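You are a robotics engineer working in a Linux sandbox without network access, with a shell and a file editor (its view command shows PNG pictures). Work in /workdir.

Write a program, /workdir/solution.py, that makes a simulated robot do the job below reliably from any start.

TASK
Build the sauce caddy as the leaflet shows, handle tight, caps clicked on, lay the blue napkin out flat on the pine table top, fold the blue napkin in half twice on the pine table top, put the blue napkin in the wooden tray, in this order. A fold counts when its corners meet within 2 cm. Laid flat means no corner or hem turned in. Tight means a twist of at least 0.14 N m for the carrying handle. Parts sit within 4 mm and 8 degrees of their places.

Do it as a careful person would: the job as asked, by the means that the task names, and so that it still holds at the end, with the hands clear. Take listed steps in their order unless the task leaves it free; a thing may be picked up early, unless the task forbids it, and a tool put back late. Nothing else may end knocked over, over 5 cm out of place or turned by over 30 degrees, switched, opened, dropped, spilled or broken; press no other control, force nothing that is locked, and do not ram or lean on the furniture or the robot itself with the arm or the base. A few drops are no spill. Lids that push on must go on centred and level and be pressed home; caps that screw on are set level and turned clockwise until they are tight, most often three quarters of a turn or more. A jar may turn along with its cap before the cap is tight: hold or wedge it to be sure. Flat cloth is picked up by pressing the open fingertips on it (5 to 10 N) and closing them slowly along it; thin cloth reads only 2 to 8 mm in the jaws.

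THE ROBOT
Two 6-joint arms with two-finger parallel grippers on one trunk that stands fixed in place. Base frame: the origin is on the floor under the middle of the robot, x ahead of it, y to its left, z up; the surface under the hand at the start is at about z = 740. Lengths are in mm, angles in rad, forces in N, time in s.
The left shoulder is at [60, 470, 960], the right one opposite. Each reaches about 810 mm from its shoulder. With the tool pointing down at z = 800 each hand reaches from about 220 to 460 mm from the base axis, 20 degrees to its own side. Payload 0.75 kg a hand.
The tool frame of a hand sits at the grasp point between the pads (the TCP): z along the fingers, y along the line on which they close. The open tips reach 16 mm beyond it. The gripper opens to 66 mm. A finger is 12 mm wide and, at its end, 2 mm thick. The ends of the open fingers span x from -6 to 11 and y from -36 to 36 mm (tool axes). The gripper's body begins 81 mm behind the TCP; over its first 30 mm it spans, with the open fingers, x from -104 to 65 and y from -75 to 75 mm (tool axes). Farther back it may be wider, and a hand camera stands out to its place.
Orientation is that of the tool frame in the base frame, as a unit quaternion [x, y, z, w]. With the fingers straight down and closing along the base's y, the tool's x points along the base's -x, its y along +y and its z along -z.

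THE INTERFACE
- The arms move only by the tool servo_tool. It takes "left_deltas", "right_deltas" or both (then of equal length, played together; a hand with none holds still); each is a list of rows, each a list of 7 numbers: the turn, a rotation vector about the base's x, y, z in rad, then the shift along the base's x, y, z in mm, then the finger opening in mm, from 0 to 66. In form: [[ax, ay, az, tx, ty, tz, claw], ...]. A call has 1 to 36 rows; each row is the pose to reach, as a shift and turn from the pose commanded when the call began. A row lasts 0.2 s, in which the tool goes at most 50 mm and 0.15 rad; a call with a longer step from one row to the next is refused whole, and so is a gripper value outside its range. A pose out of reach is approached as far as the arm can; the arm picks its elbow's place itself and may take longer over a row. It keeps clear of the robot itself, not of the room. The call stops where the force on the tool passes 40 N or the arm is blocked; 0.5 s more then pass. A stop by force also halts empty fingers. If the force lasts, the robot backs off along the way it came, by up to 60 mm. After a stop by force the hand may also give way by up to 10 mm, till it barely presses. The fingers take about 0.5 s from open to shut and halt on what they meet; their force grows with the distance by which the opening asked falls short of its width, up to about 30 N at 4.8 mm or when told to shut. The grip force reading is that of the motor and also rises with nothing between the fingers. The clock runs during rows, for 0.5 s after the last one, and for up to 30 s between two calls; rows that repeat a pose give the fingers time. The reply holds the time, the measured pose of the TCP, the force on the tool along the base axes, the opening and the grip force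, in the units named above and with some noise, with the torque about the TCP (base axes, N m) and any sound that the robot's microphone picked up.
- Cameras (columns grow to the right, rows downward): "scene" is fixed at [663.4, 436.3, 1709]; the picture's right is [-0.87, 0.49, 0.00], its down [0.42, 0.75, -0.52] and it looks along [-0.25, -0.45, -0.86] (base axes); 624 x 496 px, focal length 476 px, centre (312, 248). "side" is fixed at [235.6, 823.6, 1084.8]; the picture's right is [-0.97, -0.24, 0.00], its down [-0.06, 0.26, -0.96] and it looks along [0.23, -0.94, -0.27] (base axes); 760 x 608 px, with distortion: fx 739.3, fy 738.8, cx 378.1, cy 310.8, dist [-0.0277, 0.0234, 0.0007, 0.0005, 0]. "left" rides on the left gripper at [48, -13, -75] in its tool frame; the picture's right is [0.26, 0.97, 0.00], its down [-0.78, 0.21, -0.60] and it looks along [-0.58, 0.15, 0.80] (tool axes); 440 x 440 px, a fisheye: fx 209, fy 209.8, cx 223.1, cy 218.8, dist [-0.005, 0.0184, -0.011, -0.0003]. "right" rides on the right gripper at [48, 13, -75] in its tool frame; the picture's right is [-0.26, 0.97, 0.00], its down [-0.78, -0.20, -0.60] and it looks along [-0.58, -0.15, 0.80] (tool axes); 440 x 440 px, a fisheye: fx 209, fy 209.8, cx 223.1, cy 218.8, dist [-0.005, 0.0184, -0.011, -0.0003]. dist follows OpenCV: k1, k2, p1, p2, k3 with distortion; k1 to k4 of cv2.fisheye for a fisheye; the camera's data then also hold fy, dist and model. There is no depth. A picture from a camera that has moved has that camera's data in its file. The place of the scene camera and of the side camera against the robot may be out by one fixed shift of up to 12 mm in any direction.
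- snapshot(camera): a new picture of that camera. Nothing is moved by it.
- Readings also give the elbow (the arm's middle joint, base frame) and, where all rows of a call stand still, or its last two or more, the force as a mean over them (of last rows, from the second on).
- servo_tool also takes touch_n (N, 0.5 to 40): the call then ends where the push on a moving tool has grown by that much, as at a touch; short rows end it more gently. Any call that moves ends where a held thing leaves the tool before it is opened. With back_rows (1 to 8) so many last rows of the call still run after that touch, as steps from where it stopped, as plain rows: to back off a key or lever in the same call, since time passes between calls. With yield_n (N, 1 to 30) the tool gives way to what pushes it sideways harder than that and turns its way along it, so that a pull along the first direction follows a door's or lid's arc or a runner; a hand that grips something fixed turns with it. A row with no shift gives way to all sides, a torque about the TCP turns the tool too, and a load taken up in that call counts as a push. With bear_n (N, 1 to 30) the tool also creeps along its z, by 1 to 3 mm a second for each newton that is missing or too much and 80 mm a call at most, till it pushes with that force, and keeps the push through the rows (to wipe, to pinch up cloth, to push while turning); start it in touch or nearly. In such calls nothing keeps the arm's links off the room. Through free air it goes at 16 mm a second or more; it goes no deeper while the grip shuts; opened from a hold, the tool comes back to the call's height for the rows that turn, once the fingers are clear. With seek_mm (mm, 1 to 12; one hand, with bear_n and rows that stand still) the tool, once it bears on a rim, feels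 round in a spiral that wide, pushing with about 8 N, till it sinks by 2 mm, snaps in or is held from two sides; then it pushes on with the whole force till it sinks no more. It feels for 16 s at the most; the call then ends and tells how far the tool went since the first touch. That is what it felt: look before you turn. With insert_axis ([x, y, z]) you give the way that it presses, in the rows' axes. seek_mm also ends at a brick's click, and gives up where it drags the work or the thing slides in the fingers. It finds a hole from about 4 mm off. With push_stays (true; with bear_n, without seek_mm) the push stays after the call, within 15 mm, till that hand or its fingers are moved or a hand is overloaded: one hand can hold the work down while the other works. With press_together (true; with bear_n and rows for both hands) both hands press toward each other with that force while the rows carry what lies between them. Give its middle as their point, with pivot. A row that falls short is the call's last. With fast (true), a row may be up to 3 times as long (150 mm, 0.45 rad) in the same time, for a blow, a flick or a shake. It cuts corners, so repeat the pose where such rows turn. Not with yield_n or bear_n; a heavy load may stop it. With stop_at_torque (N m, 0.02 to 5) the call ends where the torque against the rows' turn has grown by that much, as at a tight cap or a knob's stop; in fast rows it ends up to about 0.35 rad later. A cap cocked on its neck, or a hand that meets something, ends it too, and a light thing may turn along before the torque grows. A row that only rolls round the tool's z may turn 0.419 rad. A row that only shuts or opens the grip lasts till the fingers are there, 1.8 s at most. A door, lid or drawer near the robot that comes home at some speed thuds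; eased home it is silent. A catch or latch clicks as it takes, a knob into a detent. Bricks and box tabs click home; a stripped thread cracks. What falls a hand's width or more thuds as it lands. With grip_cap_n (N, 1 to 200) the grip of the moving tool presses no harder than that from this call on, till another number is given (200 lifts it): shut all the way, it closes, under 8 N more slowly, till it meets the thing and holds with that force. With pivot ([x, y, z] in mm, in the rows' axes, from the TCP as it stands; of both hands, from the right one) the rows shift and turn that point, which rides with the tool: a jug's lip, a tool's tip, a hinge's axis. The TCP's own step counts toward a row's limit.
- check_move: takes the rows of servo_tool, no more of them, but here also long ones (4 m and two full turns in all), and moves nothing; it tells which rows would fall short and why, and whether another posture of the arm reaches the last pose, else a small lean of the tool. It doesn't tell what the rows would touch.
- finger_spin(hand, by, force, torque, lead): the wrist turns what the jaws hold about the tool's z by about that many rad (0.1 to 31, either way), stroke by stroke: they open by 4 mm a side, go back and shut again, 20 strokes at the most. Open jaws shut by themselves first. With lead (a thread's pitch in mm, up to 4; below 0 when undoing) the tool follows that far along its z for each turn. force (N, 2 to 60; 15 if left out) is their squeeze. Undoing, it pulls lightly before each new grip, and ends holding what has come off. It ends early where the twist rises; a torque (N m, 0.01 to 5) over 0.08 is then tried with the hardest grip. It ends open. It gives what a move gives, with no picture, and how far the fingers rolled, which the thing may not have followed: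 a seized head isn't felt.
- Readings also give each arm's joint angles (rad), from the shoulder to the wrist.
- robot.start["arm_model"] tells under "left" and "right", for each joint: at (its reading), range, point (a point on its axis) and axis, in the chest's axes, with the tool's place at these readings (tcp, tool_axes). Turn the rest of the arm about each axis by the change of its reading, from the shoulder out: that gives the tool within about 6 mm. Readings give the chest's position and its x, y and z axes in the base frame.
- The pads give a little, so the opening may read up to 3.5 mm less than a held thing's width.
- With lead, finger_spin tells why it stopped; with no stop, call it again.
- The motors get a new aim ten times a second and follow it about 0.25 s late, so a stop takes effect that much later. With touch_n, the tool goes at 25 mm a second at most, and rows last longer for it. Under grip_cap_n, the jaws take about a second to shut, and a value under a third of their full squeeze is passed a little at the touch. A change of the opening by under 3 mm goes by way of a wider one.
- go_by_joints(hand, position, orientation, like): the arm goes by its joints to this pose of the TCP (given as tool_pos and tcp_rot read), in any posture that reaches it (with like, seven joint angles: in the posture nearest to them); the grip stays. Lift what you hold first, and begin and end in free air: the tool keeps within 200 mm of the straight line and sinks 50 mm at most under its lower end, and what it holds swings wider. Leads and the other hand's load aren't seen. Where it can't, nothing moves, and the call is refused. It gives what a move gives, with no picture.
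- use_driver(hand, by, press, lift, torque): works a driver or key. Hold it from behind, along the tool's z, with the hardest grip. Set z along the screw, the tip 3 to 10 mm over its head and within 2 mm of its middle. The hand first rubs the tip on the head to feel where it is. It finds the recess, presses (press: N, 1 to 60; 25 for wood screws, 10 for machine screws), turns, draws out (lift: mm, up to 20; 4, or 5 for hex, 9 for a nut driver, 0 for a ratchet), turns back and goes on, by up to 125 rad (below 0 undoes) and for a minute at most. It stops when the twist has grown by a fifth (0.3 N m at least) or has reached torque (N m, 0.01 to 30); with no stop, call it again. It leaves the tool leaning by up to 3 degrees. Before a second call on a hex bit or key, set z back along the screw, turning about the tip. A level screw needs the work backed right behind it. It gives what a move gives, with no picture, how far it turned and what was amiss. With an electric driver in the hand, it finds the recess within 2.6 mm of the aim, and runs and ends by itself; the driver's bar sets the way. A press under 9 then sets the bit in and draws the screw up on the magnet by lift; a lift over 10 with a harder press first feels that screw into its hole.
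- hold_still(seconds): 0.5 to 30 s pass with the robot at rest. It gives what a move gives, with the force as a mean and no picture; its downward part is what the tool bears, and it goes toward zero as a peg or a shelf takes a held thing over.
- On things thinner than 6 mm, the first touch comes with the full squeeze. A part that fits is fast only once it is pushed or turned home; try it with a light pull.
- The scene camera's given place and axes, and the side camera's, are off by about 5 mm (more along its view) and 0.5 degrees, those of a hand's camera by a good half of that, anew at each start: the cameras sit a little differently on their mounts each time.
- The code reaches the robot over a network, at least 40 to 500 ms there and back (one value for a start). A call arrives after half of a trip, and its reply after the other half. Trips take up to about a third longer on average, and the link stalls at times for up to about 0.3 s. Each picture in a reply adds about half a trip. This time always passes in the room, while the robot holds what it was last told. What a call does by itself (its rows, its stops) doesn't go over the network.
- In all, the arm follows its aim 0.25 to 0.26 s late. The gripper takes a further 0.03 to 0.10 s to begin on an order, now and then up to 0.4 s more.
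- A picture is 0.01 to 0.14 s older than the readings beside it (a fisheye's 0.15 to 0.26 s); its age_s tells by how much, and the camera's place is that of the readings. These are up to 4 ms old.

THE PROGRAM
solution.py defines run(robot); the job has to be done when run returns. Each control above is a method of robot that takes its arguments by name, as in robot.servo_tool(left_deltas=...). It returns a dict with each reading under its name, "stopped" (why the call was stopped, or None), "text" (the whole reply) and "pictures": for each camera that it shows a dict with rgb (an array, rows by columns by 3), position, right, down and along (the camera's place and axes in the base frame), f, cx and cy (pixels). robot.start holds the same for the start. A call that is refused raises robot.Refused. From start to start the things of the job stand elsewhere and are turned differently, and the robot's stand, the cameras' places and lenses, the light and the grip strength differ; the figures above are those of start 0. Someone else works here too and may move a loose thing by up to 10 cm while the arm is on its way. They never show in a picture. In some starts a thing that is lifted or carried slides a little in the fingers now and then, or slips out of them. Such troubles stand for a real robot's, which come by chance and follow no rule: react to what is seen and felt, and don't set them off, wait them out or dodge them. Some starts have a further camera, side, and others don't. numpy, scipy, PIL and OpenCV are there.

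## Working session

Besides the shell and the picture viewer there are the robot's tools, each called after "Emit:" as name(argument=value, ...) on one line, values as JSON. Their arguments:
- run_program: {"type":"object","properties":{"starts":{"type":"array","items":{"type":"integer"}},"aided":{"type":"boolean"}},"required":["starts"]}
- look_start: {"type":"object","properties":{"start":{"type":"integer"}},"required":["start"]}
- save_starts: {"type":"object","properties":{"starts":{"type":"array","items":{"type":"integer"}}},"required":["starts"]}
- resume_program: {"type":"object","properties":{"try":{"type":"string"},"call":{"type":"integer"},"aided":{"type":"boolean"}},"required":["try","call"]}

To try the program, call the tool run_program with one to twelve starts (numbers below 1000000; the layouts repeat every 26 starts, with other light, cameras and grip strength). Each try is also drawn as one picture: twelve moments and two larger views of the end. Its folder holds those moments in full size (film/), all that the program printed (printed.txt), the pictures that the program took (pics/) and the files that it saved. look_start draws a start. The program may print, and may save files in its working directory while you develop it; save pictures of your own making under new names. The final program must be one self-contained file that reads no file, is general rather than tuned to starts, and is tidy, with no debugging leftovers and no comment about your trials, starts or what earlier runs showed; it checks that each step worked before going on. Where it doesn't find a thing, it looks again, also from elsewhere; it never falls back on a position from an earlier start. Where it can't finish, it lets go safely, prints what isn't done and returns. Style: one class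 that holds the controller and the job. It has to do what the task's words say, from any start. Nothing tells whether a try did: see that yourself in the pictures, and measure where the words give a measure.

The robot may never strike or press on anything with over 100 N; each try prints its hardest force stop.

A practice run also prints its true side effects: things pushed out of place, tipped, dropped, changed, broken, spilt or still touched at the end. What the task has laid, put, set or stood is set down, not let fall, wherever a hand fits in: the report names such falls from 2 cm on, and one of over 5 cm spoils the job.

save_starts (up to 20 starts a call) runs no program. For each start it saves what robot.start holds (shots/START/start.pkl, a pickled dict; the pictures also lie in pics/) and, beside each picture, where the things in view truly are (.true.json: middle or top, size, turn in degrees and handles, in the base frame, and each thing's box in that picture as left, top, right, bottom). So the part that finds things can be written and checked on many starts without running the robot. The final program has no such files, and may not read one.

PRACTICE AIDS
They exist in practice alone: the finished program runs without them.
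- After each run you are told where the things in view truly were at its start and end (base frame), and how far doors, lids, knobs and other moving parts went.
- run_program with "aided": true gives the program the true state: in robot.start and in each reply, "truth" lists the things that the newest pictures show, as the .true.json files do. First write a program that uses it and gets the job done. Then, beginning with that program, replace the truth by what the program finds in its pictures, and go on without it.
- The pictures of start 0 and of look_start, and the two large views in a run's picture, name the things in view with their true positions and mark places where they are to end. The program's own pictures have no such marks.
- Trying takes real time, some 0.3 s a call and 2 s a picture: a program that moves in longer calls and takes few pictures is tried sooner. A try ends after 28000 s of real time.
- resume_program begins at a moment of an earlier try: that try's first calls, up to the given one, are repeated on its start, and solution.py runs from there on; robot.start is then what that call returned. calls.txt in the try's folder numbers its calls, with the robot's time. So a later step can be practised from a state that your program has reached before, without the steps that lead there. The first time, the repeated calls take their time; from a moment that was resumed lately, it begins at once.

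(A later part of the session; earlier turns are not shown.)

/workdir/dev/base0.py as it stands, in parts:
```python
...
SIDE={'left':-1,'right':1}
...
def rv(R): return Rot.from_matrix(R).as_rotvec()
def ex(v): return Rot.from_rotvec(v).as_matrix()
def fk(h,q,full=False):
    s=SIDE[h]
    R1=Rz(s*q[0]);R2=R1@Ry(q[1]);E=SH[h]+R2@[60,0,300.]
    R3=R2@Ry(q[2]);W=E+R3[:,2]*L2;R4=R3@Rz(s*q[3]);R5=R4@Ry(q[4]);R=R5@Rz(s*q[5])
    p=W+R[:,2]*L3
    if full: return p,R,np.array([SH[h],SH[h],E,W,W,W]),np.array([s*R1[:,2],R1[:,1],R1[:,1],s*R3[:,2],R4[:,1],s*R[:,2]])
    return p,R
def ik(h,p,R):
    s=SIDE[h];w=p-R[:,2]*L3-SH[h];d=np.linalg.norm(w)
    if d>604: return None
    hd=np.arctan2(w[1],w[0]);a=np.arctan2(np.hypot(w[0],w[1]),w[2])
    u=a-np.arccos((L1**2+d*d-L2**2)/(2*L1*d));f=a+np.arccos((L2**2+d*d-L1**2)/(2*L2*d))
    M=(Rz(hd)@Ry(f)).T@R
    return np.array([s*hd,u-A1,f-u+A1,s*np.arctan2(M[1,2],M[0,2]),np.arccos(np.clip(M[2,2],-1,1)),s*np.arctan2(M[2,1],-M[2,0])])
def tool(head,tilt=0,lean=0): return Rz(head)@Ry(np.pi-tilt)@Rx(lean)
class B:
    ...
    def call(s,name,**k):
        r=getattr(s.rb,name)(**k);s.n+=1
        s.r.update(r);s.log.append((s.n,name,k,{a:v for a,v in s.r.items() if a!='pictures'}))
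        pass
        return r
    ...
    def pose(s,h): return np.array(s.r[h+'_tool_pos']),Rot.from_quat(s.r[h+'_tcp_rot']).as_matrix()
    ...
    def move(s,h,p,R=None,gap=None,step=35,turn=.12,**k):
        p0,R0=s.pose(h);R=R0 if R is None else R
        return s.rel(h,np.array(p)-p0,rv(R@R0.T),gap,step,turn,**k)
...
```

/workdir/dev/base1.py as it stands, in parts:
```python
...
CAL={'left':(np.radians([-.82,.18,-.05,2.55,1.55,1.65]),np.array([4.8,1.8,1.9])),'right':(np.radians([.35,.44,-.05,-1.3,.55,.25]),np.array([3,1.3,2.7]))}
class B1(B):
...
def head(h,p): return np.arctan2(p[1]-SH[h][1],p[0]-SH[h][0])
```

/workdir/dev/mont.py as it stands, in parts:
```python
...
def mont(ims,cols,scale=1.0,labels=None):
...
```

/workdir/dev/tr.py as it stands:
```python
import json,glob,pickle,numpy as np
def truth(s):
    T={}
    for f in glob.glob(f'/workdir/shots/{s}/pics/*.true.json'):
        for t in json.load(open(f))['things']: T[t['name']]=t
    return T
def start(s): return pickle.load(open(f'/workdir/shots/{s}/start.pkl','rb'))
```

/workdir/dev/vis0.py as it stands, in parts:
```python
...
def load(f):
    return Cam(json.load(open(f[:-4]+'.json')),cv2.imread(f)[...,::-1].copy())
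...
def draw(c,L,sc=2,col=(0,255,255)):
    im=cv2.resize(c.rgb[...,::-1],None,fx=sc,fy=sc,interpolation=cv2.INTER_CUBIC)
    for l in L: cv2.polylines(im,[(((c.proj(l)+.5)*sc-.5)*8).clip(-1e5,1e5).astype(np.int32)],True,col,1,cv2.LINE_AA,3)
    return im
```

View /workdir/start0/pics/000_scene.png

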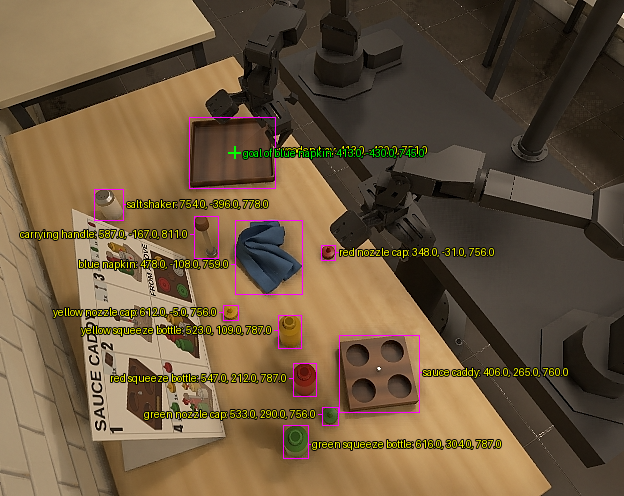

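```bash
cd /workdir && cat dev/base1.py dev/cal5.py dev/fr.py solution.py; cd dev; python3 -c "
from tr import *
for s in range(26):
    T=truth(s)
    def p(n):
        t=T.get(n); 
        return '%4d,%4d'%tuple((t.get('centre') or t.get('top'))[:2]) if t else '    ?    '
    print('%2d'%s,'cad',p('sauce caddy'),'%4d'%T['sauce caddy']['yaw'],'|h',p('carrying handle'),'s',p('salt shaker'),'|',*[p(c+' squeeze bottle') for c in('red','yellow','green')],'|',*[p(c+' nozzle cap') for c in('red','yellow','green')],'|n',p('blue napkin'),'t',p('wooden tray'),'tb',p('pine table top'))
print([k for k in T])
"
```

```text
from base0 import *
CAL={'left':(np.radians([-.82,.18,-.05,2.55,1.55,1.65]),np.array([4.8,1.8,1.9])),'right':(np.radians([.35,.44,-.05,-1.3,.55,.25]),np.array([3,1.3,2.7]))}
class B1(B):
    def true(s,h):
        p,R=s.pose(h);q=s.q(h);p0,R0=fk(h,q);p1,R1=fk(h,q+CAL[h][0]);return p+p1-p0+CAL[h][1],R1@R0.T@R
    def toread(s,h,p,R): return fk(h,ik(h,np.array(p)-CAL[h][1],R)-CAL[h][0])
    def go(s,h,p,R=None,fix=0,**k):
        R=s.true(h)[1] if R is None else R
        for i in range(fix+1): r=s.move(h,*s.toread(h,p,R),**k)
        return r
    def say(s,*a): print(s.n,*a,file=open('log.txt','a'))
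    def st(s,h,tag=''): s.say(tag,h,s.true(h)[0].round(1),'F',s.r[h+'_ft_force'],'gap',s.r[h+'_finger_gap'],s.r[h+'_gripper_force'],[l for l in s.r['text'].split('\n') if not l.startswith(('left_','right_','chest','t:','left joints','right joints'))])
    def nap(s): s.say({k:v for k,v in (s.truth('blue napkin') or {}).items() if k in('own_corners','lies_open','centre')})
def head(h,p): return np.arctan2(p[1]-SH[h][1],p[0]-SH[h][0])
from vis2 import *
import sys
np.set_printoptions(precision=2,suppress=True,linewidth=200)
O=pickle.load(open('cal1.pkl','rb'))
keys=sorted({(o['s'],o['h']) for o in O},key=lambda k:k[::-1])
def torques(h,q):
    p,R,pts,ax=fk(h,q,True);E,W=pts[2],pts[3]
    ms=[(1,.8,SH[h]+(E-SH[h])*.65),(2,.75,E+(W-E)*.6),(5,.9,W+R[:,2]*85)]
    return np.array([sum(np.cross(c-pts[j],[0,0,-9.81e-3*m])@ax[j] for k,m,c in ms if k>=j) for j in range(6)])
for o in O:
    h=o['h'];q=np.delete(o['r'][h+'_joint angles'],2);p,R,pts,ax=fk(h,q,True);o['q']=q
    o['J']=np.vstack([ax.T,np.cross(ax,o['p0']-pts).T]);o['e']=np.r_[rv(o['R']@o['R0'].T),o['p']-o['p0']];o['Rt']=R;o['pt']=p
    o['tau']=torques(h,q)
    F=np.array(o['r'][h+'_ft_force']);M=np.array(o['r'][h+'_moment']);o['fr']=ax@M+np.cross(ax,p-pts)@F/1000
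def fit(feat,ng,nl,sg,sl,show=True):
    n=ng+nl*len(keys);x=np.zeros(n);sig=np.r_[sg,np.tile(sl,len(keys))]
    for o in O:
        G,L=feat(o);A=np.zeros((6,n));A[:,:ng]=G;k=ng+nl*keys.index((o['s'],o['h']));A[:,k:k+nl]=L;o['A']=A
        o['W']=np.linalg.inv(o['C']*2+np.diag([.001]*3+[.3]*3)**2);o['w']=1
    for it in range(10):
        H=np.diag(sig**-2.)+sum(o['w']*o['A'].T@o['W']@o['A'] for o in O);x=np.linalg.solve(H,sum(o['w']*o['A'].T@o['W']@o['e'] for o in O))
        for o in O:o['res']=r=o['e']-o['A']@x;o['chi']=r@o['W']@r;o['w']=1/(1+o['chi']/15)
    print('chi',np.percentile([o['chi'] for o in O],[25,50,75,90]))
    for h in SIDE:print(h,np.median(np.abs([o['res'] for o in O if o['h']==h]),0)*1.48*[57.3,57.3,57.3,1,1,1])
    if show:
        print('global',x[:ng])
        for i,k in enumerate(keys):print(k,x[ng+nl*i:ng+nl*(i+1)])
D=np.pi/180
def mount(o):
    M=np.zeros((6,6));M[:3,:3]=o['Rt']*D;M[3:,3:]=o['Rt'];return M
def basem(o):
    M=np.eye(6);M[:3,:3]*=D;M[3:,:3]=np.cross(np.eye(3),o['p0']-SH[o['h']]).T*D;return M
if __name__=='__main__':
  fit(lambda o:(np.zeros((6,1)),np.c_[o['J']*D,mount(o)]),1,12,[1],[3]*6+[.3]*3+[3]*3,False)
  fit(lambda o:(o['J']*D*o['tau'],np.c_[o['J']*D,mount(o)]),6,12,[10]*6,[3]*6+[.3]*3+[3]*3)
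  fit(lambda o:(np.c_[o['J']*D*o['tau'],o['J']*D*o['fr']],np.c_[o['J']*D,mount(o)]),12,12,[10]*12,[3]*6+[.3]*3+[3]*3)
  fit(lambda o:(o['J']*D*o['tau'],np.c_[o['J']*D,mount(o),basem(o)]),6,18,[10]*6,[3]*6+[.3]*3+[3]*3+[1]*3+[5]*3)
  fit(lambda o:(o['J']*D*o['tau'],np.c_[o['J']*D,mount(o),o['J']*D*(o['q']-[.5,.2,1.5,0,1.3,0])]),6,18,[10]*6,[3]*6+[.3]*3+[3]*3+[2]*6)
from base0 import *
np.set_printoptions(precision=2,suppress=True,linewidth=200)
for s in (0,5):
  log=pickle.load(open(f'../runs/004_start{s}/log.pkl','rb'))
  for h in SIDE:
    b=B.__new__(B);b.r=log[0][3];p,R=b.pose(h);qp=b.q(h);D=[]
    for n,name,k,r in log[1:]:
        b.r=r
        if name=='servo_tool' and h+'_deltas' in k:
            rows=np.array(k[h+'_deltas']);d=rows[-1];d0=rows[max(0,len(rows)-4)]
            qb=ik(h,p+d0[3:6],ex(d0[:3])@R)
            p=p+d[3:6];R=ex(d[:3])@R;qc=ik(h,p,R);q=ik(h,*b.pose(h))
            if qc is None or q is None or qb is None:continue
            P,_,pts,ax=fk(h,q,True);tau=ax@r[h+'_moment']+np.cross(ax,P-pts)@r.get(h+'_mean force',r[h+'_ft_force'])/1000
            D.append((q,q-qp,qc-q,tau,qc-qb));qp=q
    q,dq,e,tau,dl=map(np.array,zip(*D))
    if s==0 and h=='left':
        for i in range(16):print(q[i,1:3],np.degrees(dq[i]).round(0),np.degrees(e[i]),tau[i])
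    print(s,h)
    for j in range(6):
        m=dl[:,j]>.004;n=dl[:,j]<-.004
        if m.sum() and n.sum():print(j,'+',np.degrees(np.percentile(e[m,j],[15,50,85])),'-',np.degrees(np.percentile(e[n,j],[15,50,85])),'k',np.polyfit(e[:,j],tau[:,j],1))
import sys; sys.path.insert(0,'/workdir/dev')
from base1 import *
def run(robot):
    b=B1(robot);t0=time.time()
    try:
        b.go('right',[300,-650,1000],tool(-.5,0))
        h='left';a0=np.arctan2(300-823.6,420-235.6)
        for k,g in ((0,66),(1,66),(2,66),(2,0),(3,0)):
            b.go(h,[420,300,900],tool(a0+k*np.pi/2-(.9 if k==3 else 0)),gap=g,fix=1,hold=1);b.snap('side');b.snap(h)
        b.go(h,[420,300,900],tool(0),gap=66)
        # bottle by the neck
        p=np.array([547,212,840.]);R=tool(head(h,p))
        b.go(h,p+[0,0,50],R,gap=50,fix=1);b.snap(h)
        b.go(h,p,R,fix=1);b.snap(h);b.rel(h,[0,0,0],gap=0,hold=3);b.st(h,'neck')
        b.rel(h,[0,0,80]);b.st(h);b.snap(h);b.say(b.truth('red squeeze bottle'))
        b.go(h,[330,560,950],tool(.4,.6));b.st(h);b.snap(h);b.snap('side');b.say(b.truth('red squeeze bottle'))
        b.go(h,[400,480,900],tool(.4,0));b.rel(h,[0,0,-70],step=5,touch_n=4);b.st(h);b.rel(h,[0,0,0],gap=50,hold=3);b.rel(h,[0,0,80])
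        # cap
        p=np.array([533,290,759.]);R=tool(head(h,p)-.6)
        b.go(h,p+[0,0,140],R,gap=50);b.go(h,p+[0,0,50],R,fix=1);b.snap(h)
        b.go(h,p,R,fix=1);b.snap(h);b.rel(h,[0,0,0],gap=0,hold=3);b.st(h,'cap')
        b.rel(h,[0,0,150]);b.st(h);b.snap(h);b.say(b.truth('green nozzle cap'))
        b.go(h,[280,640,1040],tool(1.2,1.3));b.st(h);b.snap(h);b.snap('side');b.say(b.truth('green nozzle cap'))
        b.go(h,[310,540,850],tool(.4,0));b.rel(h,[0,0,-100],step=5,touch_n=4);b.st(h);b.rel(h,[0,0,0],gap=50,hold=3);b.rel(h,[0,0,150])
        # slide the caddy by a wall between two wells
        a=np.radians(-23);p=np.array([406,265,772.])+Rz(a)@[-36,0,0]
        b.go(h,p+[0,0,100],tool(a),gap=45,fix=1);b.go(h,p,fix=1);b.snap(h);b.rel(h,[0,0,0],gap=0,hold=3);b.st(h,'caddy')
        b.rel(h,[-10,80,0],step=10);b.st(h);b.rel(h,[0,0,0],gap=40,hold=3);b.rel(h,[0,0,150]);b.snap(h)
        h='right';p=np.array([754,-396,805.]);R=tool(head(h,p),.65)
        b.go(h,p+[-100,0,140],R,gap=66);b.go(h,p+[0,0,60],R,fix=1);b.snap(h);b.go(h,p,R,fix=1);b.snap(h);b.rel(h,[0,0,0],gap=0,hold=3);b.st(h,'salt')
        b.rel(h,[0,0,80]);b.st(h);b.snap(h);b.say(b.truth('salt shaker'))
        b.rel(h,[0,0,-100],step=5,touch_n=4);b.st(h);b.rel(h,[0,0,0],gap=66,hold=3);b.rel(h,[-30,0,150])
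        p=np.array([587,-167,870.]);R=tool(head(h,p),.2)
        b.go(h,p+[0,0,60],R,fix=1);b.snap(h);b.go(h,p,R,fix=1);b.snap(h);b.rel(h,[0,0,0],gap=0,hold=3);b.st(h,'handle')
        b.rel(h,[0,0,80]);b.st(h);b.snap(h);b.say(b.truth('carrying handle'))
        b.rel(h,[0,0,-100],step=5,touch_n=4);b.st(h);b.rel(h,[0,0,0],gap=66,hold=3);b.rel(h,[0,0,80])
    finally: b.save()
 0 cad  406, 265  -23 |h  587,-167 s  754,-396 |  547, 212  523, 109  616, 304 |  348, -31  612,  -5  533, 290 |n  478,-108 t  413,-430 tb  590,-100
 1 cad  386,  11  -73 |h  342,-283 s  706,-372 |  558, -99  595, 194  623, -55 |  577, 118  445, 231  301,-149 |n  463,-177 t  406,-464 tb  590,-200
 2 cad  417, 157  -75 |h  475,  19 s  531,-321 |  571,   2  408, 345  280,  23 |  266, 206  491, 374  579, 181 |n  418, -34 t  471,-493 tb  540,-100
 3 cad  422, 313  151 |h  529,-193 s  708,-366 |  557,  -1  569, 372  494,  92 |  380,  93  623, -78  415,  39 |n  456,-154 t  409,-366 tb  590,-100
 4 cad  366, 435  -13 |h  546,-118 s  681,-361 |  309,  68  285, 157  340, 234 |  730, 300  389,  86  592, 240 |n  427, -75 t     ?     tb  540, -50
 5 cad  414, 178   87 |h  511, -81 s  559,-157 |  284, 174  620, 332  420, 355 |  563, 141  553, 259  492, 336 |n  454, -26 t     ?     tb  540, -50
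 6 cad  332, 147    0 |h  676,-158 s  458,-160 |  508, 284  372, 290  746, 416 |  356, 431  642, 122  588, -18 |n  461,  52 t     ?     tb  590,   0
 7 cad  416, 333  137 |h  649,-326 s  682,-517 |  416,  43  578, -65  323,  43 |  594,  40  357, -39  488, 160 |n  470,-106 t  466,-341 tb  590,-100
 8 cad  387, 189   14 |h  523,-261 s  587,-340 |  521, 262  565, 385  473, 333 |  544, 456  427, 426  573, -16 |n  447, -52 t  377,-354 tb  590,   0
 9 cad  368, 109  120 |h  596,-281 s  495,-235 |  550,  12  578, 387  670, 313 |  510, 249  531, 135  383, 301 |n  476,-123 t     ?     tb  590,-100
10 cad  329, 269   88 |h  414,-179 s  520,-180 |  378, 121  534,  43  658, 307 |  482, 410  447, 205  535, -76 |n  373, -81 t     ?     tb  540, -50
11 cad  378,  71    1 |h  645,-218 s  605,-282 |  545, 250  494, 365  521,  52 |  589,  31  573, 339  424, 310 |n  507,-166 t  378,-429 tb  590,-100
12 cad  385, 264   43 |h  568,-151 s  680,-348 |  612, 162  553, 280  577, 383 |  363, -67  518,  54  568, -37 |n  478, -90 t  399,-343 tb  590,-100
13 cad  387, 182  -30 |h  592,-425 s  418,-170 |  573, -59  657, 457  619,  74 |  562, 369  533,  41  528, 171 |n  449, -38 t     ?     tb  590, -50
14 cad  391, 381   90 |h  319,-113 s  577, -10 |  310, 147  574, 395  592, 273 |  653, 418  528, 206  529,  97 |n  485, -38 t     ?     tb  590,   0
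15 cad  383, 394   91 |h  367, -52 s  515,  31 |  456, 217  317, 252  571, 471 |  565, 277  416, 509  588, 122 |n  477, 109 t  405,-315 tb     ?    
16 cad  363, 178   -6 |h  588,-113 s  685,-239 |  610, 235  580, 150  587,  63 |  523, 303  390,  41  410, -54 |n  473,-130 t     ?     tb  590,-100
17 cad  441, 328  -90 |h  572, -95 s  475,-187 |  591, 390  397,  54  538,  40 |  462, 111  560, 100  617,  69 |n  466, -13 t  548,-403 tb  590, -50
18 cad  338, 195  -87 |h  477,-239 s  541,-206 |  340,  18  548, 317  497, 211 |  502,  35  313,-102  555,-134 |n  428,-140 t     ?     tb  540,-150
19 cad  386, 328  -64 |h  388,-152 s  469,-132 |  336,  -7  586, 157  597, 318 |  565, 459  406,  58  647, 389 |n  482,  42 t  409,-306 tb  590,   0
20 cad  339, 420 -105 |h  686,  12 s  678,-213 |  486, 490  332, 267  320, 561 |  548, 367  501, 174  583, 263 |n  383,  47 t  420,-124 tb  540, 100
21 cad  356, 178   96 |h  478,-255 s  616,-339 |  483, 232  425, 345  591, 224 |  550,  70  627, 327  386,  -1 |n  478,  -1 t     ?     tb  590, -50
22 cad  391, 423  109 |h  404, -93 s  610,-117 |  415, 252  537, 415  296,   5 |  492, 155  533, 287  573, 153 |n  480,  43 t     ?     tb  590,   0
23 cad  380, 206   80 |h  558, -63 s  583,-181 |  603, 260  603, 471  639,  47 |  514, 250  522, 185  573, 374 |n  449,   5 t     ?     tb  590,   0
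24 cad  392, 395  -31 |h  637,-158 s  415,-129 |  626, 147  540, 263  656, 239 |  398, 120  602, 381  469, 132 |n  417, -35 t     ?     tb  590,   0
25 cad  371, 106   35 |h  603,-161 s  512,-233 |  365, 259  622, -46  575, 273 |  411, 355  521,  66  390, -37 |n  459, -74 t  463,-465 tb  590,-100
['sauce caddy', 'red squeeze bottle', 'yellow squeeze bottle', 'green squeeze bottle', 'salt shaker', 'carrying handle', 'red nozzle cap', 'yellow nozzle cap', 'green nozzle cap', 'blue napkin', 'pine table top', 'tray', 'wooden tray']
```

```bash
cd /workdir && cat > solution.py <<'EOF'
import sys; sys.path.insert(0,'/workdir/dev')
from base1 import *
def run(robot):
    b=B1(robot);h='left';D=[]
    cp,cR=b.pose(h)
    def path(Q,tag,**k):
        nonlocal cp,cR
        rows=[]
        for q in Q:
            p,R=fk(h,q);rows.append([*map(float,rv(R@cR.T)),*map(float,p-cp),66])
        r=b.call('servo_tool',left_deltas=rows,**k);cp,cR=p,R
        D.append((tag,np.array(Q[-1]),b.q(h),b.pose(h),b.r['left_ft_force'],b.r['left_moment'],b.r['t'],r['text']))
    def goq(q,tag):
        q0=ik(h,cp,cR);n=int(np.abs(q-q0).max()/.05)+1
        path([q0+(q-q0)*i/n for i in range(1,n+1)],tag)
    try:
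        b.move('right',[300,-650,1000],tool(-.5,0))
        w=np.radians([.15,.4,.75,.4,.4,.4])
        for P in ([380,400,880],[560,250,820]):
            q0=ik(h,np.array(P,float),tool(head(h,P)))
            goq(q0,'go');path([q0]*5,'wait');path([q0]*15,'wait')
            for a in [.5,1,1.5,2,2.5,3,2.5,2,1.5,1,.5,0,-.5,-1,-2,-3,-2,-1,0,1,2,3,0]:
                path([q0+a*w],'sweep%.1f'%a)
            for sg in (1,-1,1,-1):
                goq(q0+sg*5*w,'off');goq(q0,'back')
                path([q0+w*a*(-1)**i for i,a in enumerate(np.linspace(2.2,.6,12))]+[q0],'dither',fast=True)
            rng=np.random.default_rng(0)
            for i in range(12):
                goq(q0+rng.normal(size=6)*[.1,.05,.05,.1,.1,.3]+[0,-.1,0,0,0,0],'rand')
    finally: pickle.dump(D,open('D.pkl','wb'))
EOF
```

```text
(no output)
```

Emit:
run_program(starts=[1,4], aided=true)

```text
start 1: the program ran to its end; ended at 180 s after 101 calls; force stops 0; side effects: none; picture: runs/008_start1/film.png
truly, at the start (base frame, mm): sauce caddy middle [386.0, 11.0, 760.0], turned -73.0 degrees; red squeeze bottle middle [558.0, -99.0, 787.0], turned 172.0 degrees; yellow squeeze bottle middle [595.0, 194.0, 787.0], turned -64.0 degrees; green squeeze bottle middle [623.0, -55.0, 787.0], turned -3.0 degrees; salt shaker middle [706.0, -372.0, 778.0], turned 85.0 degrees; carrying handle middle [342.0, -283.0, 811.0], turned -174.0 degrees; red nozzle cap middle [577.0, 118.0, 756.0], turned -17.0 degrees; yellow nozzle cap middle [445.0, 231.0, 756.0], turned 87.0 degrees; green nozzle cap middle [301.0, -149.0, 756.0], turned 174.0 degrees; blue napkin middle [463.0, -177.0, 760.0], its own corners [[438.0, -135.0, 741.0], [445.0, -256.0, 741.0], [529.0, -243.0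, 742.0], [494.0, -64.0, 743.0]], 27% lying open; pine table top top [590.0, -200.0, 740.0], turned 90.0 degrees; tray top [406.0, -464.0, 745.0], turned -87.0 degrees; wooden tray middle [406.0, -464.0, 751.0], turned -87.0 degrees
truly, at the end (base frame, mm): sauce caddy middle [386.0, 11.0, 760.0], turned -73.0 degrees; red squeeze bottle middle [558.0, -99.0, 787.0], turned 172.0 degrees; yellow squeeze bottle middle [595.0, 194.0, 787.0], turned -64.0 degrees; green squeeze bottle middle [623.0, -55.0, 787.0], turned -3.0 degrees; salt shaker middle [706.0, -372.0, 778.0], turned 85.0 degrees; carrying handle middle [342.0, -283.0, 811.0], turned -174.0 degrees; red nozzle cap middle [577.0, 118.0, 756.0], turned -17.0 degrees; yellow nozzle cap middle [445.0, 231.0, 756.0], turned 87.0 degrees; green nozzle cap middle [301.0, -149.0, 756.0], turned 174.0 degrees; blue napkin middle [463.0, -177.0, 760.0], its own corners [[438.0, -135.0, 741.0], [445.0, -256.0, 741.0], [529.0, -243.0, 742.0], [494.0, -64.0, 743.0]], 27% lying open; pine table top top [590.0, -200.0, 740.0], turned 90.0 degrees; tray top [406.0, -464.0, 745.0], turned -87.0 degrees; wooden tray middle [406.0, -464.0, 751.0], turned -87.0 degrees; leaflet middle [804.0, -78.0, 873.0], turned -92.0 degrees

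start 4: the program ran to its end; ended at 144 s after 101 calls; force stops 0; side effects: none; picture: runs/008_start4/film.png
truly, at the start (base frame, mm): sauce caddy middle [366.0, 435.0, 760.0], turned -13.0 degrees; red squeeze bottle middle [309.0, 68.0, 787.0], turned -29.0 degrees; yellow squeeze bottle middle [285.0, 157.0, 787.0], turned 95.0 degrees; green squeeze bottle middle [340.0, 234.0, 787.0], turned -80.0 degrees; salt shaker middle [681.0, -361.0, 778.0], turned -99.0 degrees; carrying handle middle [546.0, -118.0, 811.0], turned -105.0 degrees; red nozzle cap middle [730.0, 300.0, 756.0], turned 151.0 degrees; yellow nozzle cap middle [389.0, 86.0, 756.0], turned -90.0 degrees; green nozzle cap middle [592.0, 240.0, 756.0], turned 161.0 degrees; blue napkin middle [427.0, -75.0, 757.0], its own corners [[415.0, -29.0, 741.0], [399.0, -149.0, 740.0], [437.0, -146.0, 741.0], [475.0, 57.0, 741.0]], 31% lying open; pine table top top [540.0, -50.0, 740.0], turned 90.0 degrees; tray top [435.0, -369.0, 745.0], turned -105.0 degrees
truly, at the end (base frame, mm): sauce caddy middle [366.0, 435.0, 760.0], turned -13.0 degrees; red squeeze bottle middle [309.0, 68.0, 787.0], turned -29.0 degrees; yellow squeeze bottle middle [285.0, 157.0, 787.0], turned 95.0 degrees; green squeeze bottle middle [340.0, 234.0, 787.0], turned -80.0 degrees; salt shaker middle [681.0, -361.0, 778.0], turned -99.0 degrees; carrying handle middle [546.0, -118.0, 811.0], turned -105.0 degrees; red nozzle cap middle [730.0, 300.0, 756.0], turned 151.0 degrees; yellow nozzle cap middle [389.0, 86.0, 756.0], turned -90.0 degrees; green nozzle cap middle [592.0, 240.0, 756.0], turned 161.0 degrees; blue napkin middle [427.0, -75.0, 757.0], its own corners [[415.0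, -29.0, 741.0], [399.0, -149.0, 740.0], [437.0, -146.0, 741.0], [475.0, 57.0, 741.0]], 31% lying open; pine table top top [540.0, -50.0, 740.0], turned 90.0 degrees; tray top [435.0, -369.0, 745.0], turned -105.0 degrees; leaflet middle [736.0, -53.0, 873.0], turned -89.0 degrees; wooden tray middle [435.0, -369.0, 751.0], turned -105.0 degrees
```

```bash
cd /workdir/dev && cat > t.py <<'EOF'
from base0 import *
np.set_printoptions(precision=2,suppress=True,linewidth=200,sign=' ',floatmode='fixed')
D=pickle.load(open('../runs/008_start1/D.pkl','rb'))
print(D[0][-1])
for tag,qc,q,pose,F,M,t,tx in D[50:]:
    if tag=='go':q0=qc
    qi=ik('left',*pose)
    P,_,pts,ax=fk('left',q,True);tau=ax@M+np.cross(ax,P-pts)@F/1000
    print('%9s'%tag,np.degrees(qc-q),np.degrees(q-q0) if tag!='rand' else '',tau[:3],(pose[0]-fk('left',qc)[0]).round(1))
EOF
python3 t.py
```

```text
t: 8.7
left_tool_pos: [379.2, 399.0, 883.9]
left_tcp_rot: [0.106, 0.994, -0.009, -0.009]
left_ft_force: [3.1, -0.2, -1.2]
left_moment: [0.04, 0.08, -0.02]
left_finger_gap: 66.0
left_gripper_force: 0.1
left_joint angles: [0.208, 0.08, 0.0, 2.094, 0.023, 0.984, -0.019]
left_elbow: [142.5, 452.4, 1254.4]
right_tool_pos: [298.7, -647.2, 1000.2]
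right_tcp_rot: [0.247, 0.969, 0.003, 0.003]
right_ft_force: [-1.6, 1.0, -0.5]
right_moment: [-0.05, -0.03, -0.02]
right_finger_gap: 66.0
right_gripper_force: 0.1
right_joint angles: [-0.644, -0.183, 0.0, 1.976, 0.007, 1.347, -0.148]
right_elbow: [63.7, -471.9, 1266.3]
left joints allow a turn about the tool's z of: [2.967, -2.967]
chest position: [0.2, -0.1, 960.1]
chest axes: [[1.0, 0.0, 0.0], [0.0, 1.0, 0.0], [0.0, 0.0, 1.0]]
       go [ 0.43  1.21 -1.92 -0.97  0.46  0.57] [-0.43 -1.21  1.92  0.97 -0.46 -0.57] [ 0.36  0.52  1.50] [-5.00  3.10  2.00]
     wait [ 0.43  1.09 -1.64 -0.97  0.23  0.57] [-0.43 -1.09  1.64  0.97 -0.23 -0.57] [-0.10  0.22  1.31] [-4.20  2.30  2.60]
     wait [ 0.37  0.98 -1.52 -0.97  0.23  0.57] [-0.37 -0.98  1.52  0.97 -0.23 -0.57] [ 0.40 -0.06  0.66] [-4.00  2.00  2.60]
 sweep0.5 [ 0.45  0.89 -1.15 -1.12  0.26  0.77] [-0.37 -0.69  1.52  1.32 -0.06 -0.57] [ 0.58  0.34  0.82] [-2.60  1.50  3.20]
 sweep1.0 [ 0.41  0.58 -0.72 -1.09 -0.17  0.92] [-0.26 -0.18  1.47  1.49  0.57 -0.52] [ 0.09  0.20  1.02] [-2.30  1.70  2.60]
 sweep1.5 [ 0.48  0.78 -0.91 -0.89  0.26  0.60] [-0.26 -0.18  2.04  1.49  0.34  0.00] [ 0.20 -0.93 -1.06] [-1.50  2.20  2.80]
 sweep2.0 [ 0.56  0.86 -0.83 -1.09  0.23  0.80] [-0.26 -0.06  2.33  1.89  0.57  0.00] [-0.04 -0.88 -0.66] [-0.90  1.60  4.80]
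 sweep2.5 [ 0.40  1.06 -1.20 -0.89  0.43  0.83] [-0.03 -0.06  3.07  1.89  0.57  0.17] [-0.43 -0.07 -0.03] [-1.80  1.50  4.70]
 sweep3.0 [ 0.42  1.09 -1.16 -0.98  0.35  0.91] [ 0.03  0.11  3.41  2.18  0.85  0.29] [-0.37 -0.11  0.34] [-1.50  1.30  5.40]
 sweep2.5 [ 0.35  0.66 -1.48 -1.18  0.15  0.71] [ 0.03  0.34  3.36  2.18  0.85  0.29] [ 0.14 -0.73 -0.15] [-5.50  1.10  0.40]
 sweep2.0 [ 0.27  0.58 -1.63 -1.09  0.06  0.51] [ 0.03  0.22  3.13  1.89  0.74  0.29] [-0.24  0.72  1.49] [-7.00  1.70 -2.00]
 sweep1.5 [ 0.20  0.38 -1.43 -1.29  0.03  0.77] [ 0.03  0.22  2.55  1.89  0.57 -0.17] [ 0.27  0.80  1.09] [-7.20  0.70 -2.80]
 sweep1.0 [ 0.12  0.18 -1.58 -1.09  0.18  0.57] [ 0.03  0.22  2.33  1.49  0.22 -0.17] [-0.34  0.72  1.01] [-8.20  0.90 -5.70]
 sweep0.5 [ 0.33 -0.02 -0.98 -1.12 -0.37  0.72] [-0.26  0.22  1.35  1.32  0.57 -0.52] [-0.37 -0.27 -0.27] [-5.80  2.20 -4.10]
 sweep0.0 [ 0.37 -0.22 -1.35 -1.20 -0.17  0.52] [-0.37  0.22  1.35  1.20  0.17 -0.52] [ 0.01  0.79  0.54] [-8.10  2.20 -7.70]
sweep-0.5 [ 0.30 -0.31 -1.61 -1.12 -0.14  0.72] [-0.37  0.11  1.24  0.92 -0.06 -0.92] [-0.02  0.85  0.69] [ -9.50   3.30 -11.10]
sweep-1.0 [ 0.28 -0.51 -1.47 -1.32  0.18  0.57] [-0.43  0.11  0.72  0.92 -0.58 -0.97] [ 0.18  0.64 -0.12] [ -8.40   2.20 -11.80]
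sweep-2.0 [ 0.13 -0.79 -1.82 -1.37  0.18  0.58] [-0.43 -0.01  0.32  0.57 -0.98 -1.38] [-0.02  0.35 -0.23] [-11.30   1.60 -17.20]
sweep-3.0 [ 0.21 -1.02 -1.60 -1.20 -0.05  0.58] [-0.66 -0.18 -0.65  0.00 -1.15 -1.78] [-0.05  0.90  0.15] [-10.60   2.00 -17.80]
sweep-2.0 [ 0.36 -0.51 -0.96 -1.20  0.18  0.92] [-0.66 -0.29 -0.54  0.40 -0.98 -1.72] [ 0.02 -0.09 -1.41] [-5.10  1.70 -9.40]
sweep-1.0 [ 0.51 -0.11 -1.01 -1.20  0.24  0.92] [-0.66 -0.29  0.26  0.80 -0.64 -1.32] [ 0.41 -0.67 -1.22] [-3.90  2.60 -5.60]
 sweep0.0 [ 0.54  0.29 -0.95 -1.09 -0.05  0.92] [-0.54 -0.29  0.95  1.09  0.05 -0.92] [ 0.22 -0.24 -0.48] [-3.40  3.30 -1.80]
 sweep1.0 [ 0.52  0.58 -0.89 -1.20  0.18  0.80] [-0.37 -0.18  1.64  1.60  0.22 -0.40] [-0.09 -1.01 -1.18] [-2.30  1.40  2.10]
 sweep2.0 [ 0.33  0.98 -1.17 -1.21  0.58  0.69] [-0.03 -0.18  2.67  2.01  0.22  0.11] [ 0.63 -0.09 -0.04] [-2.00  0.60  4.10]
 sweep3.0 [ 0.48  1.21 -1.39 -1.09  0.63  0.80] [-0.03 -0.01  3.64  2.29  0.57  0.40] [-0.34 -0.62 -0.53] [-1.90  1.20  4.90]
 sweep0.0 [ 0.03  0.06 -0.72 -1.09 -0.57  0.29] [-0.03 -0.06  0.72  1.09  0.57 -0.29] [-0.09  0.27  1.08] [-6.40 -0.30 -2.60]
      off [ 0.32  0.97 -0.98 -0.81  0.63  0.68] [ 0.43  1.03  4.73  2.81  1.37  1.32] [ 0.14 -0.53 -0.25] [-0.20  0.50  4.60]
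     back [ 0.14 -0.91 -1.52 -1.09 -0.17  0.29] [-0.14  0.91  1.52  1.09  0.17 -0.29] [ 0.10  0.37  0.07] [-11.40   2.50 -16.30]
   dither [ 0.37 -0.63 -1.24 -0.97  0.23  0.80] [-0.37  0.63  1.24  0.97 -0.23 -0.80] [-0.05  0.15 -0.44] [ -6.40   2.80 -11.00]
      off [ 0.48 -1.02 -1.49 -1.31 -0.05  0.58] [-1.23 -0.98 -2.26 -0.69 -1.95 -2.58] [ 0.04  0.83  0.48] [ -8.50   4.10 -17.90]
     back [ 0.66  0.86 -0.66 -0.80  0.06  1.20] [-0.66 -0.86  0.66  0.80 -0.06 -1.20] [ 0.08 -0.18 -0.19] [ 0.30  3.60  5.60]
   dither [ 0.37  0.18 -0.84 -1.09 -0.17  0.69] [-0.37 -0.18  0.84  1.09  0.17 -0.69] [-0.41 -0.36 -1.08] [-4.40  1.20 -2.10]
      off [ 0.38  1.60 -1.61 -0.92  0.57  0.80] [ 0.37  0.40  5.36  2.92  1.43  1.20] [-0.10 -0.84 -0.43] [-1.90  1.60  7.70]
     back [ 0.14 -0.22 -1.87 -1.09  0.06  0.57] [-0.14  0.22  1.87  1.09 -0.06 -0.57] [-0.18  1.08  0.65] [-10.60   2.10 -10.70]
   dither [ 0.43 -0.11 -1.52 -1.09  0.46  0.92] [-0.43  0.11  1.52  1.09 -0.46 -0.92] [ 0.29  0.32 -0.27] [-6.00  3.60 -8.50]
      off [ 0.48 -1.14 -0.69 -1.48 -0.56  0.69] [-1.23 -0.86 -3.06 -0.52 -1.44 -2.69] [-0.37  0.25 -0.49] [ -7.10   3.20 -15.30]
     back [ 0.26  0.81 -0.66 -0.69  0.06  0.57] [-0.26 -0.81  0.66  0.69 -0.06 -0.57] [ 0.60 -0.60 -0.16] [-0.60  0.70  4.90]
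   dither [ 0.37  0.41 -1.12 -0.97 -0.05  0.69] [-0.37 -0.41  1.12  0.97  0.05 -0.69] [-0.01  0.04  0.68] [-4.80  1.80 -1.20]
     rand [ 0.46 -1.00 -0.43 -1.12 -0.14  0.89]  [-0.19  0.03 -1.47] [ -3.40   2.80 -12.00]
     rand [ 0.40  0.88 -1.53 -1.46  0.10  0.60]  [-0.16 -0.03  0.96] [-5.30  2.40  0.50]
     rand [ 0.52 -1.54 -0.91 -1.22  0.15  0.75]  [-0.49  1.26  0.43] [ -5.20   2.00 -20.40]
     rand [ 0.10  1.04 -1.20 -0.77  0.32  0.54]  [ 0.33 -0.39  0.01] [-3.00  0.10  4.90]
     rand [ 0.51 -1.16 -0.96 -1.50 -0.10  0.46]  [ 0.28  0.72  0.16] [ -6.20   3.50 -17.80]
     rand [ 0.38 -0.94 -0.60 -0.80  0.38  0.61]  [-0.49  0.15 -1.28] [ -3.00   1.60 -12.10]
     rand [ 0.18 -0.54 -1.11 -0.32  0.41  0.41]  [ 0.05 -0.75 -1.60] [ -4.20   2.40 -11.00]
     rand [ 0.06  1.33 -1.91 -0.60  0.80  0.52]  [-0.16  0.65  1.34] [-4.50  0.80  2.60]
     rand [ 0.55  0.91 -0.90 -1.42 -0.36  0.80]  [-0.24  0.84  1.46] [-3.80  3.20  3.40]
     rand [ 0.78 -1.33 -0.69 -1.23 -0.71  1.00]  [-0.24  1.46  0.49] [ -7.50   5.60 -17.00]
     rand [ 0.74 -1.00 -0.04 -1.35 -0.57  1.17]  [-0.14  1.00  0.46] [ -3.30   3.70 -10.00]
     rand [ 0.22  0.92 -0.74 -1.62 -0.84  1.27]  [-1.00  0.04  0.94] [-5.60  0.70  4.90]
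```

```bash
cd /workdir/dev && cat > t.py <<'EOF'
from base1 import *
np.set_printoptions(precision=2,suppress=True,linewidth=200,sign=' ',floatmode='fixed')
log=pickle.load(open(f'../runs/004_start0/log.pkl','rb'))
for h in SIDE:
  for mode in (0,1):
    b=B1.__new__(B1);b.r=log[0][3];get=b.true if mode else b.pose
    p,R=get(h);E=[]
    for n,name,k,r in log[1:]:
        b.r=r
        if name=='servo_tool' and h+'_deltas' in k:
            d=np.array(k[h+'_deltas'])[-1];p=p+d[3:6];R=ex(d[:3])@R;pm,Rm=get(h)
            sh=CAL[h][1]*mode;a,c=ik(h,p-sh,R),ik(h,pm-sh,Rm)
            if a is not None and c is not None:E.append(np.r_[pm-p,np.degrees(rv(Rm@R.T)),np.degrees(a-c)])
    E=np.array(E);print(h,mode,len(E));print(np.median(E,0));print(np.median(abs(E-np.median(E,0)),0)*1.48)
D=pickle.load(open('../runs/008_start4/D.pkl','rb'))
for tag,qc,q,pose,F,M,t,tx in D[:27]:
    if tag=='go':q0=qc
    print('%9s'%tag,np.degrees(qc-q),np.degrees(q-q0) if tag!='rand' else '',(pose[0]-fk('left',qc)[0]).round(1))
EOF
python3 t.py
```

```text
left 0 45
[-1.13 -0.02  0.78 -0.41  0.67 -0.10  0.40 -0.19  0.62 -1.04 -0.87  0.69]
[ 1.66  1.36  2.84  0.74  0.90  0.32  0.32  0.81  0.76  0.21  1.06  0.39]
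left 1 45
[-0.93 -2.52  0.06 -2.85  0.54  0.27  1.04  0.33 -0.18 -3.41  0.46  1.25]
[ 1.93  4.28  4.37  1.31  2.51  0.41  1.33  1.01  1.12  3.03  1.87  1.44]
right 0 45
[-0.85  0.09 -0.33  0.12  0.52  0.22  0.30 -0.16  0.16 -0.63 -0.44  0.37]
[ 1.44  1.44  2.00  0.49  0.54  0.28  0.41  0.56  0.54  0.44  0.56  0.83]
right 1 45
[-1.14  0.65  0.37  0.02  1.42  0.29  0.28 -0.48  0.64 -0.85 -1.29  0.43]
[ 2.07  1.92  2.19  1.08  1.06  0.68  0.58  0.93  0.92  0.66  1.26  1.35]
       go [ 0.54 -0.44  0.55 -1.09 -1.11  1.09] [-0.54  0.44 -0.55  1.09  1.11 -1.09] [-1.20 -0.20  0.10]
     wait [ 0.42 -0.44  0.43 -1.09 -0.88  0.92] [-0.42  0.44 -0.43  1.09  0.88 -0.92] [-1.20 -0.20 -0.10]
     wait [ 0.42 -0.38  0.32 -0.97 -0.88  0.92] [-0.42  0.38 -0.32  0.97  0.88 -0.92] [-1.60 -0.20 -0.10]
 sweep0.5 [ 0.50 -0.18  0.29 -1.00 -0.57  1.12] [-0.42  0.38  0.08  1.20  0.77 -0.92] [-0.70  0.40  0.30]
 sweep1.0 [ 0.57  0.02  0.38 -0.92 -0.48  1.32] [-0.42  0.38  0.37  1.32  0.88 -0.92] [ 0.90  0.70  2.10]
 sweep1.5 [ 0.36  0.22  0.47 -0.72 -0.40  0.77] [-0.14  0.38  0.66  1.32  1.00 -0.17] [ 1.40 -0.10  3.40]
 sweep2.0 [ 0.44  0.42  0.21 -0.80 -0.48  0.80] [-0.14  0.38  1.29  1.60  1.28  0.00] [ 0.50 -0.10  3.90]
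 sweep2.5 [ 0.40  0.62  0.42 -0.89 -0.68  1.00] [-0.02  0.38  1.46  1.89  1.68  0.00] [ 1.10 -0.40  5.50]
 sweep3.0 [ 0.41  0.82  0.39 -0.69 -0.60  0.51] [ 0.04  0.38  1.86  1.89  1.80  0.69] [ 1.40 -0.40  6.20]
 sweep2.5 [ 0.34  0.62  0.02 -0.89 -0.80  0.89] [ 0.04  0.38  1.86  1.89  1.80  0.11] [-2.40 -0.50  3.60]
 sweep2.0 [ 0.26  0.42 -0.36 -0.98 -1.00  0.69] [ 0.04  0.38  1.86  1.78  1.80  0.11] [-5.90 -0.40  1.20]
 sweep1.5 [ 0.25  0.22 -0.33 -1.18 -1.20  1.12] [-0.02  0.38  1.46  1.78  1.80 -0.52] [-6.40 -0.60  0.60]
 sweep1.0 [ 0.29  0.02 -0.54 -0.98 -0.88  0.97] [-0.14  0.38  1.29  1.38  1.28 -0.57] [-7.10  0.40 -1.60]
 sweep0.5 [ 0.44 -0.18 -0.39 -1.18 -0.97  1.00] [-0.36  0.38  0.77  1.38  1.17 -0.80] [-6.50  0.30 -1.80]
 sweep0.0 [ 0.42 -0.38 -0.14 -1.09 -1.11  0.92] [-0.42  0.38  0.14  1.09  1.11 -0.92] [-5.60  0.60 -2.60]
sweep-0.5 [ 0.35 -0.46 -0.23 -1.12 -1.20  1.18] [-0.42  0.26 -0.15  0.92  1.00 -1.38] [-6.50 -0.10 -3.50]
sweep-1.0 [ 0.27 -0.38 -0.32 -1.20 -0.99  0.98] [-0.42 -0.02 -0.43  0.80  0.59 -1.38] [-6.10 -0.30 -3.20]
sweep-2.0 [ 0.35 -0.43 -0.15 -1.37 -1.16  1.21] [-0.65 -0.37 -1.35  0.57  0.36 -2.01] [-6.60 -0.70 -4.10]
sweep-3.0 [ 0.20 -0.38 -0.50 -1.09 -0.76  0.98] [-0.65 -0.82 -1.75 -0.11 -0.44 -2.18] [-7.00 -0.60 -4.80]
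sweep-2.0 [ 0.35  0.02  0.37 -0.69 -0.48  0.69] [-0.65 -0.82 -1.87 -0.11 -0.32 -1.49] [-0.10 -0.10  1.80]
sweep-1.0 [ 0.50  0.42  0.37 -0.80 -0.48  0.69] [-0.65 -0.82 -1.12  0.40  0.08 -1.09] [ 1.10 -0.00  4.50]
 sweep0.0 [ 0.42  0.82  0.43 -0.80 -0.77  1.09] [-0.42 -0.82 -0.43  0.80  0.77 -1.09] [ 0.90  0.40  6.90]
 sweep1.0 [ 0.51  0.94  0.27 -0.69 -0.60  0.97] [-0.36 -0.54  0.48  1.09  1.00 -0.57] [ 1.50  0.80  6.80]
 sweep2.0 [ 0.66  0.82  0.44 -0.92 -0.60  1.32] [-0.36 -0.02  1.06  1.72  1.40 -0.52] [ 2.10  0.50  6.90]
 sweep3.0 [ 0.47  1.05  0.28 -0.69 -0.60  1.09] [-0.02  0.15  1.97  1.89  1.80  0.11] [ 1.30  0.40  6.90]
 sweep0.0 [ 0.25 -0.15 -0.25 -1.09 -1.11  0.80] [-0.25  0.15  0.25  1.09  1.11 -0.80] [-6.40 -0.40 -2.00]
      off [ 0.48  1.05  0.17 -0.69 -0.48  1.20] [ 0.27  0.95  3.58  2.69  2.48  0.80] [ 1.50  0.30  6.30]
```

```bash
cd /workdir/dev && cat > t.py <<'EOF'
from vis2 import *
from tr import *
for s in (0,7,20): 
    S=start(s);print(S['arm_model']['left'] if s==0 else S['arm_model']['left'].get('joints',[0])[0],S['chest position'])
fs=sorted(glob.glob('../runs/004_start0/pics/*left.png'))
ims=[cv2.imread(f) for f in (fs[-7],fs[-4],fs[-1])]
fs=sorted(glob.glob('../runs/004_start5/pics/*left.png'))
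ims+=[cv2.imread(f) for f in (fs[-7],fs[-4],fs[-1])]
cv2.imwrite('../v/a.png',mont([((i[160:]/255)**.6*255).astype(np.uint8) for i in ims],3,1.3))
EOF
python3 t.py
```

```text
{'at': [0.90286, 0.2707, 0.0, 1.36572, 0.00262, 1.52193, 0.89989], 'range': [[-3.05433, 3.05433], [-1.81514, 1.22173], [0.0, 0.0], [0.03491, 3.10669], [-3.05433, 3.05433], [-1.8326, 2.19911], [-3.05433, 3.05433]], 'point': [[60.0, 470.0, -48.0], [60.0, 470.0, 0.0], [60.0, 470.0, 0.0], [145.2, 362.0, 273.2], [268.8, 205.3, 260.1], [330.6, 127.0, 253.5], [329.3, 128.2, 148.8]], 'axis': [[0.0, 0.0, -1.0], [0.7851, 0.6194, 0.0], [0.0, 0.0, 0.0], [0.7851, 0.6194, 0.0], [-0.618, 0.7834, 0.0655], [0.785, 0.6195, -0.0026], [0.0124, -0.0114, 0.9999]], 'slides': [False, False, False, False, False, False, False], 'tcp': [328.2, 129.2, 53.8], 'tool_axes': [[-0.9999, 0.002, 0.0116], [0.0021, 0.9999, 0.0114], [-0.0116, 0.0114, -0.9999]]} [0.2, 0.1, 960.0]
0 [-0.0, 0.1, 959.9]
0 [0.1, 0.2, 960.0]
```

View /workdir/v/a.png

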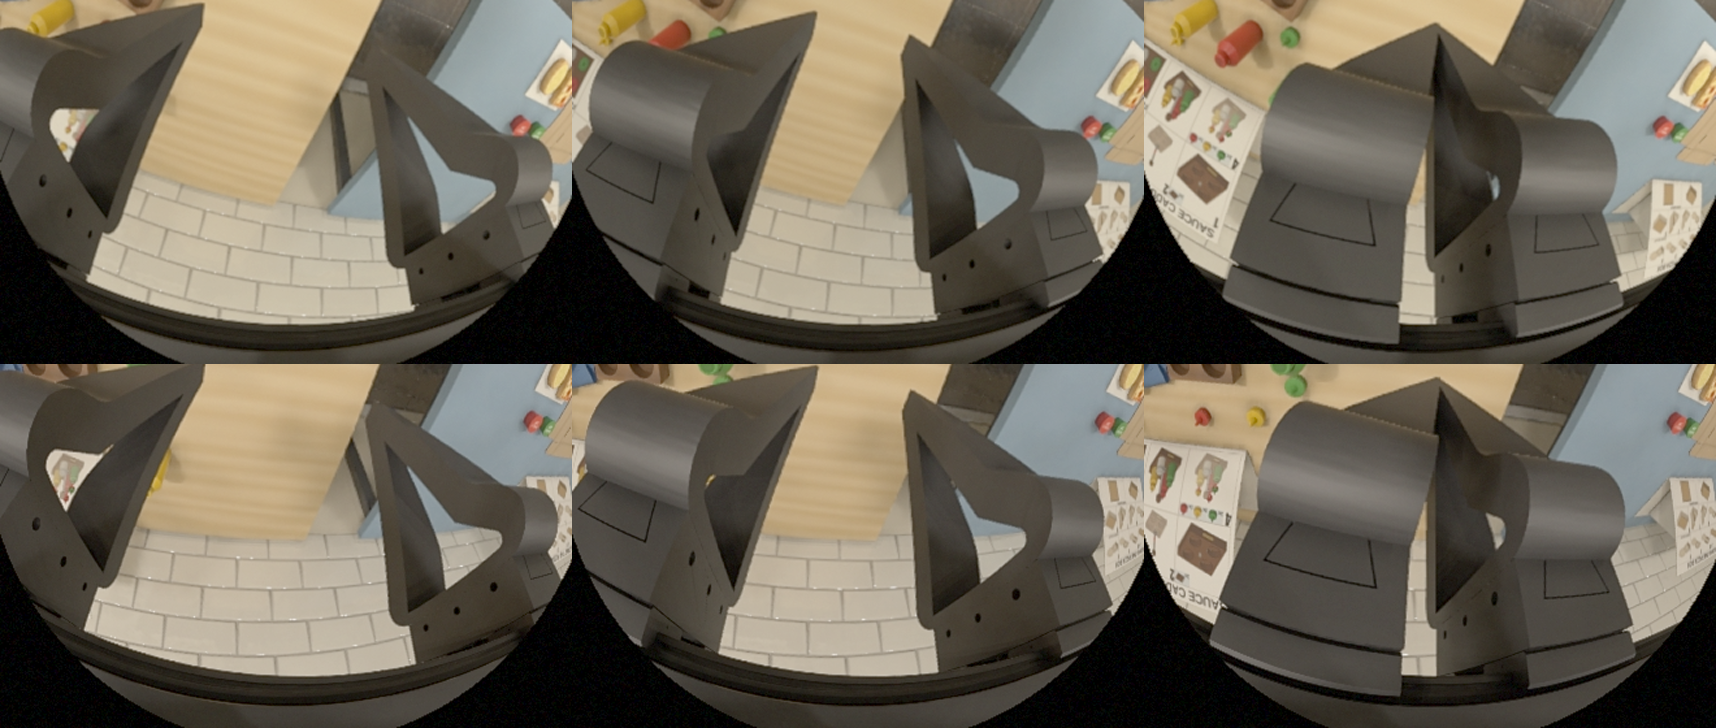

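```bash
cd /workdir/dev && cat > t.py <<'EOF'
from vis2 import *
from tr import *
ims=[]
for s in range(40):
    T=truth(s)
    if 'leaflet' not in T: continue
    t=T['leaflet'];o=np.array([*t['centre'][:2],740]);R=Rz(np.radians(t['yaw']))
    if len(ims)==0:print(t)
    for cam in ('scene','side'):
        try:c=load(f'../shots/{s}/pics/000_{cam}.png')
        except:continue
        L=[x@R.T+o for x in(sq(1,0)*[210,96.5,0],sq(1,1)*[210,96.5,265])]
        ims.append(cv2.resize(draw(c,L,1),(624,496)))
cv2.imwrite('../v/a.png',mont(ims[:6],3,.9))
EOF
python3 t.py
```

```text
{'name': 'leaflet', 'centre': [746.0, -103.0, 873.0], 'size': [420.0, 193.0, 265.0], 'yaw': -88.0, 'tilt': 0, 'foot_top_z': [740.0, 1005.0], 'box': [49, 240, 193, 376]}
```

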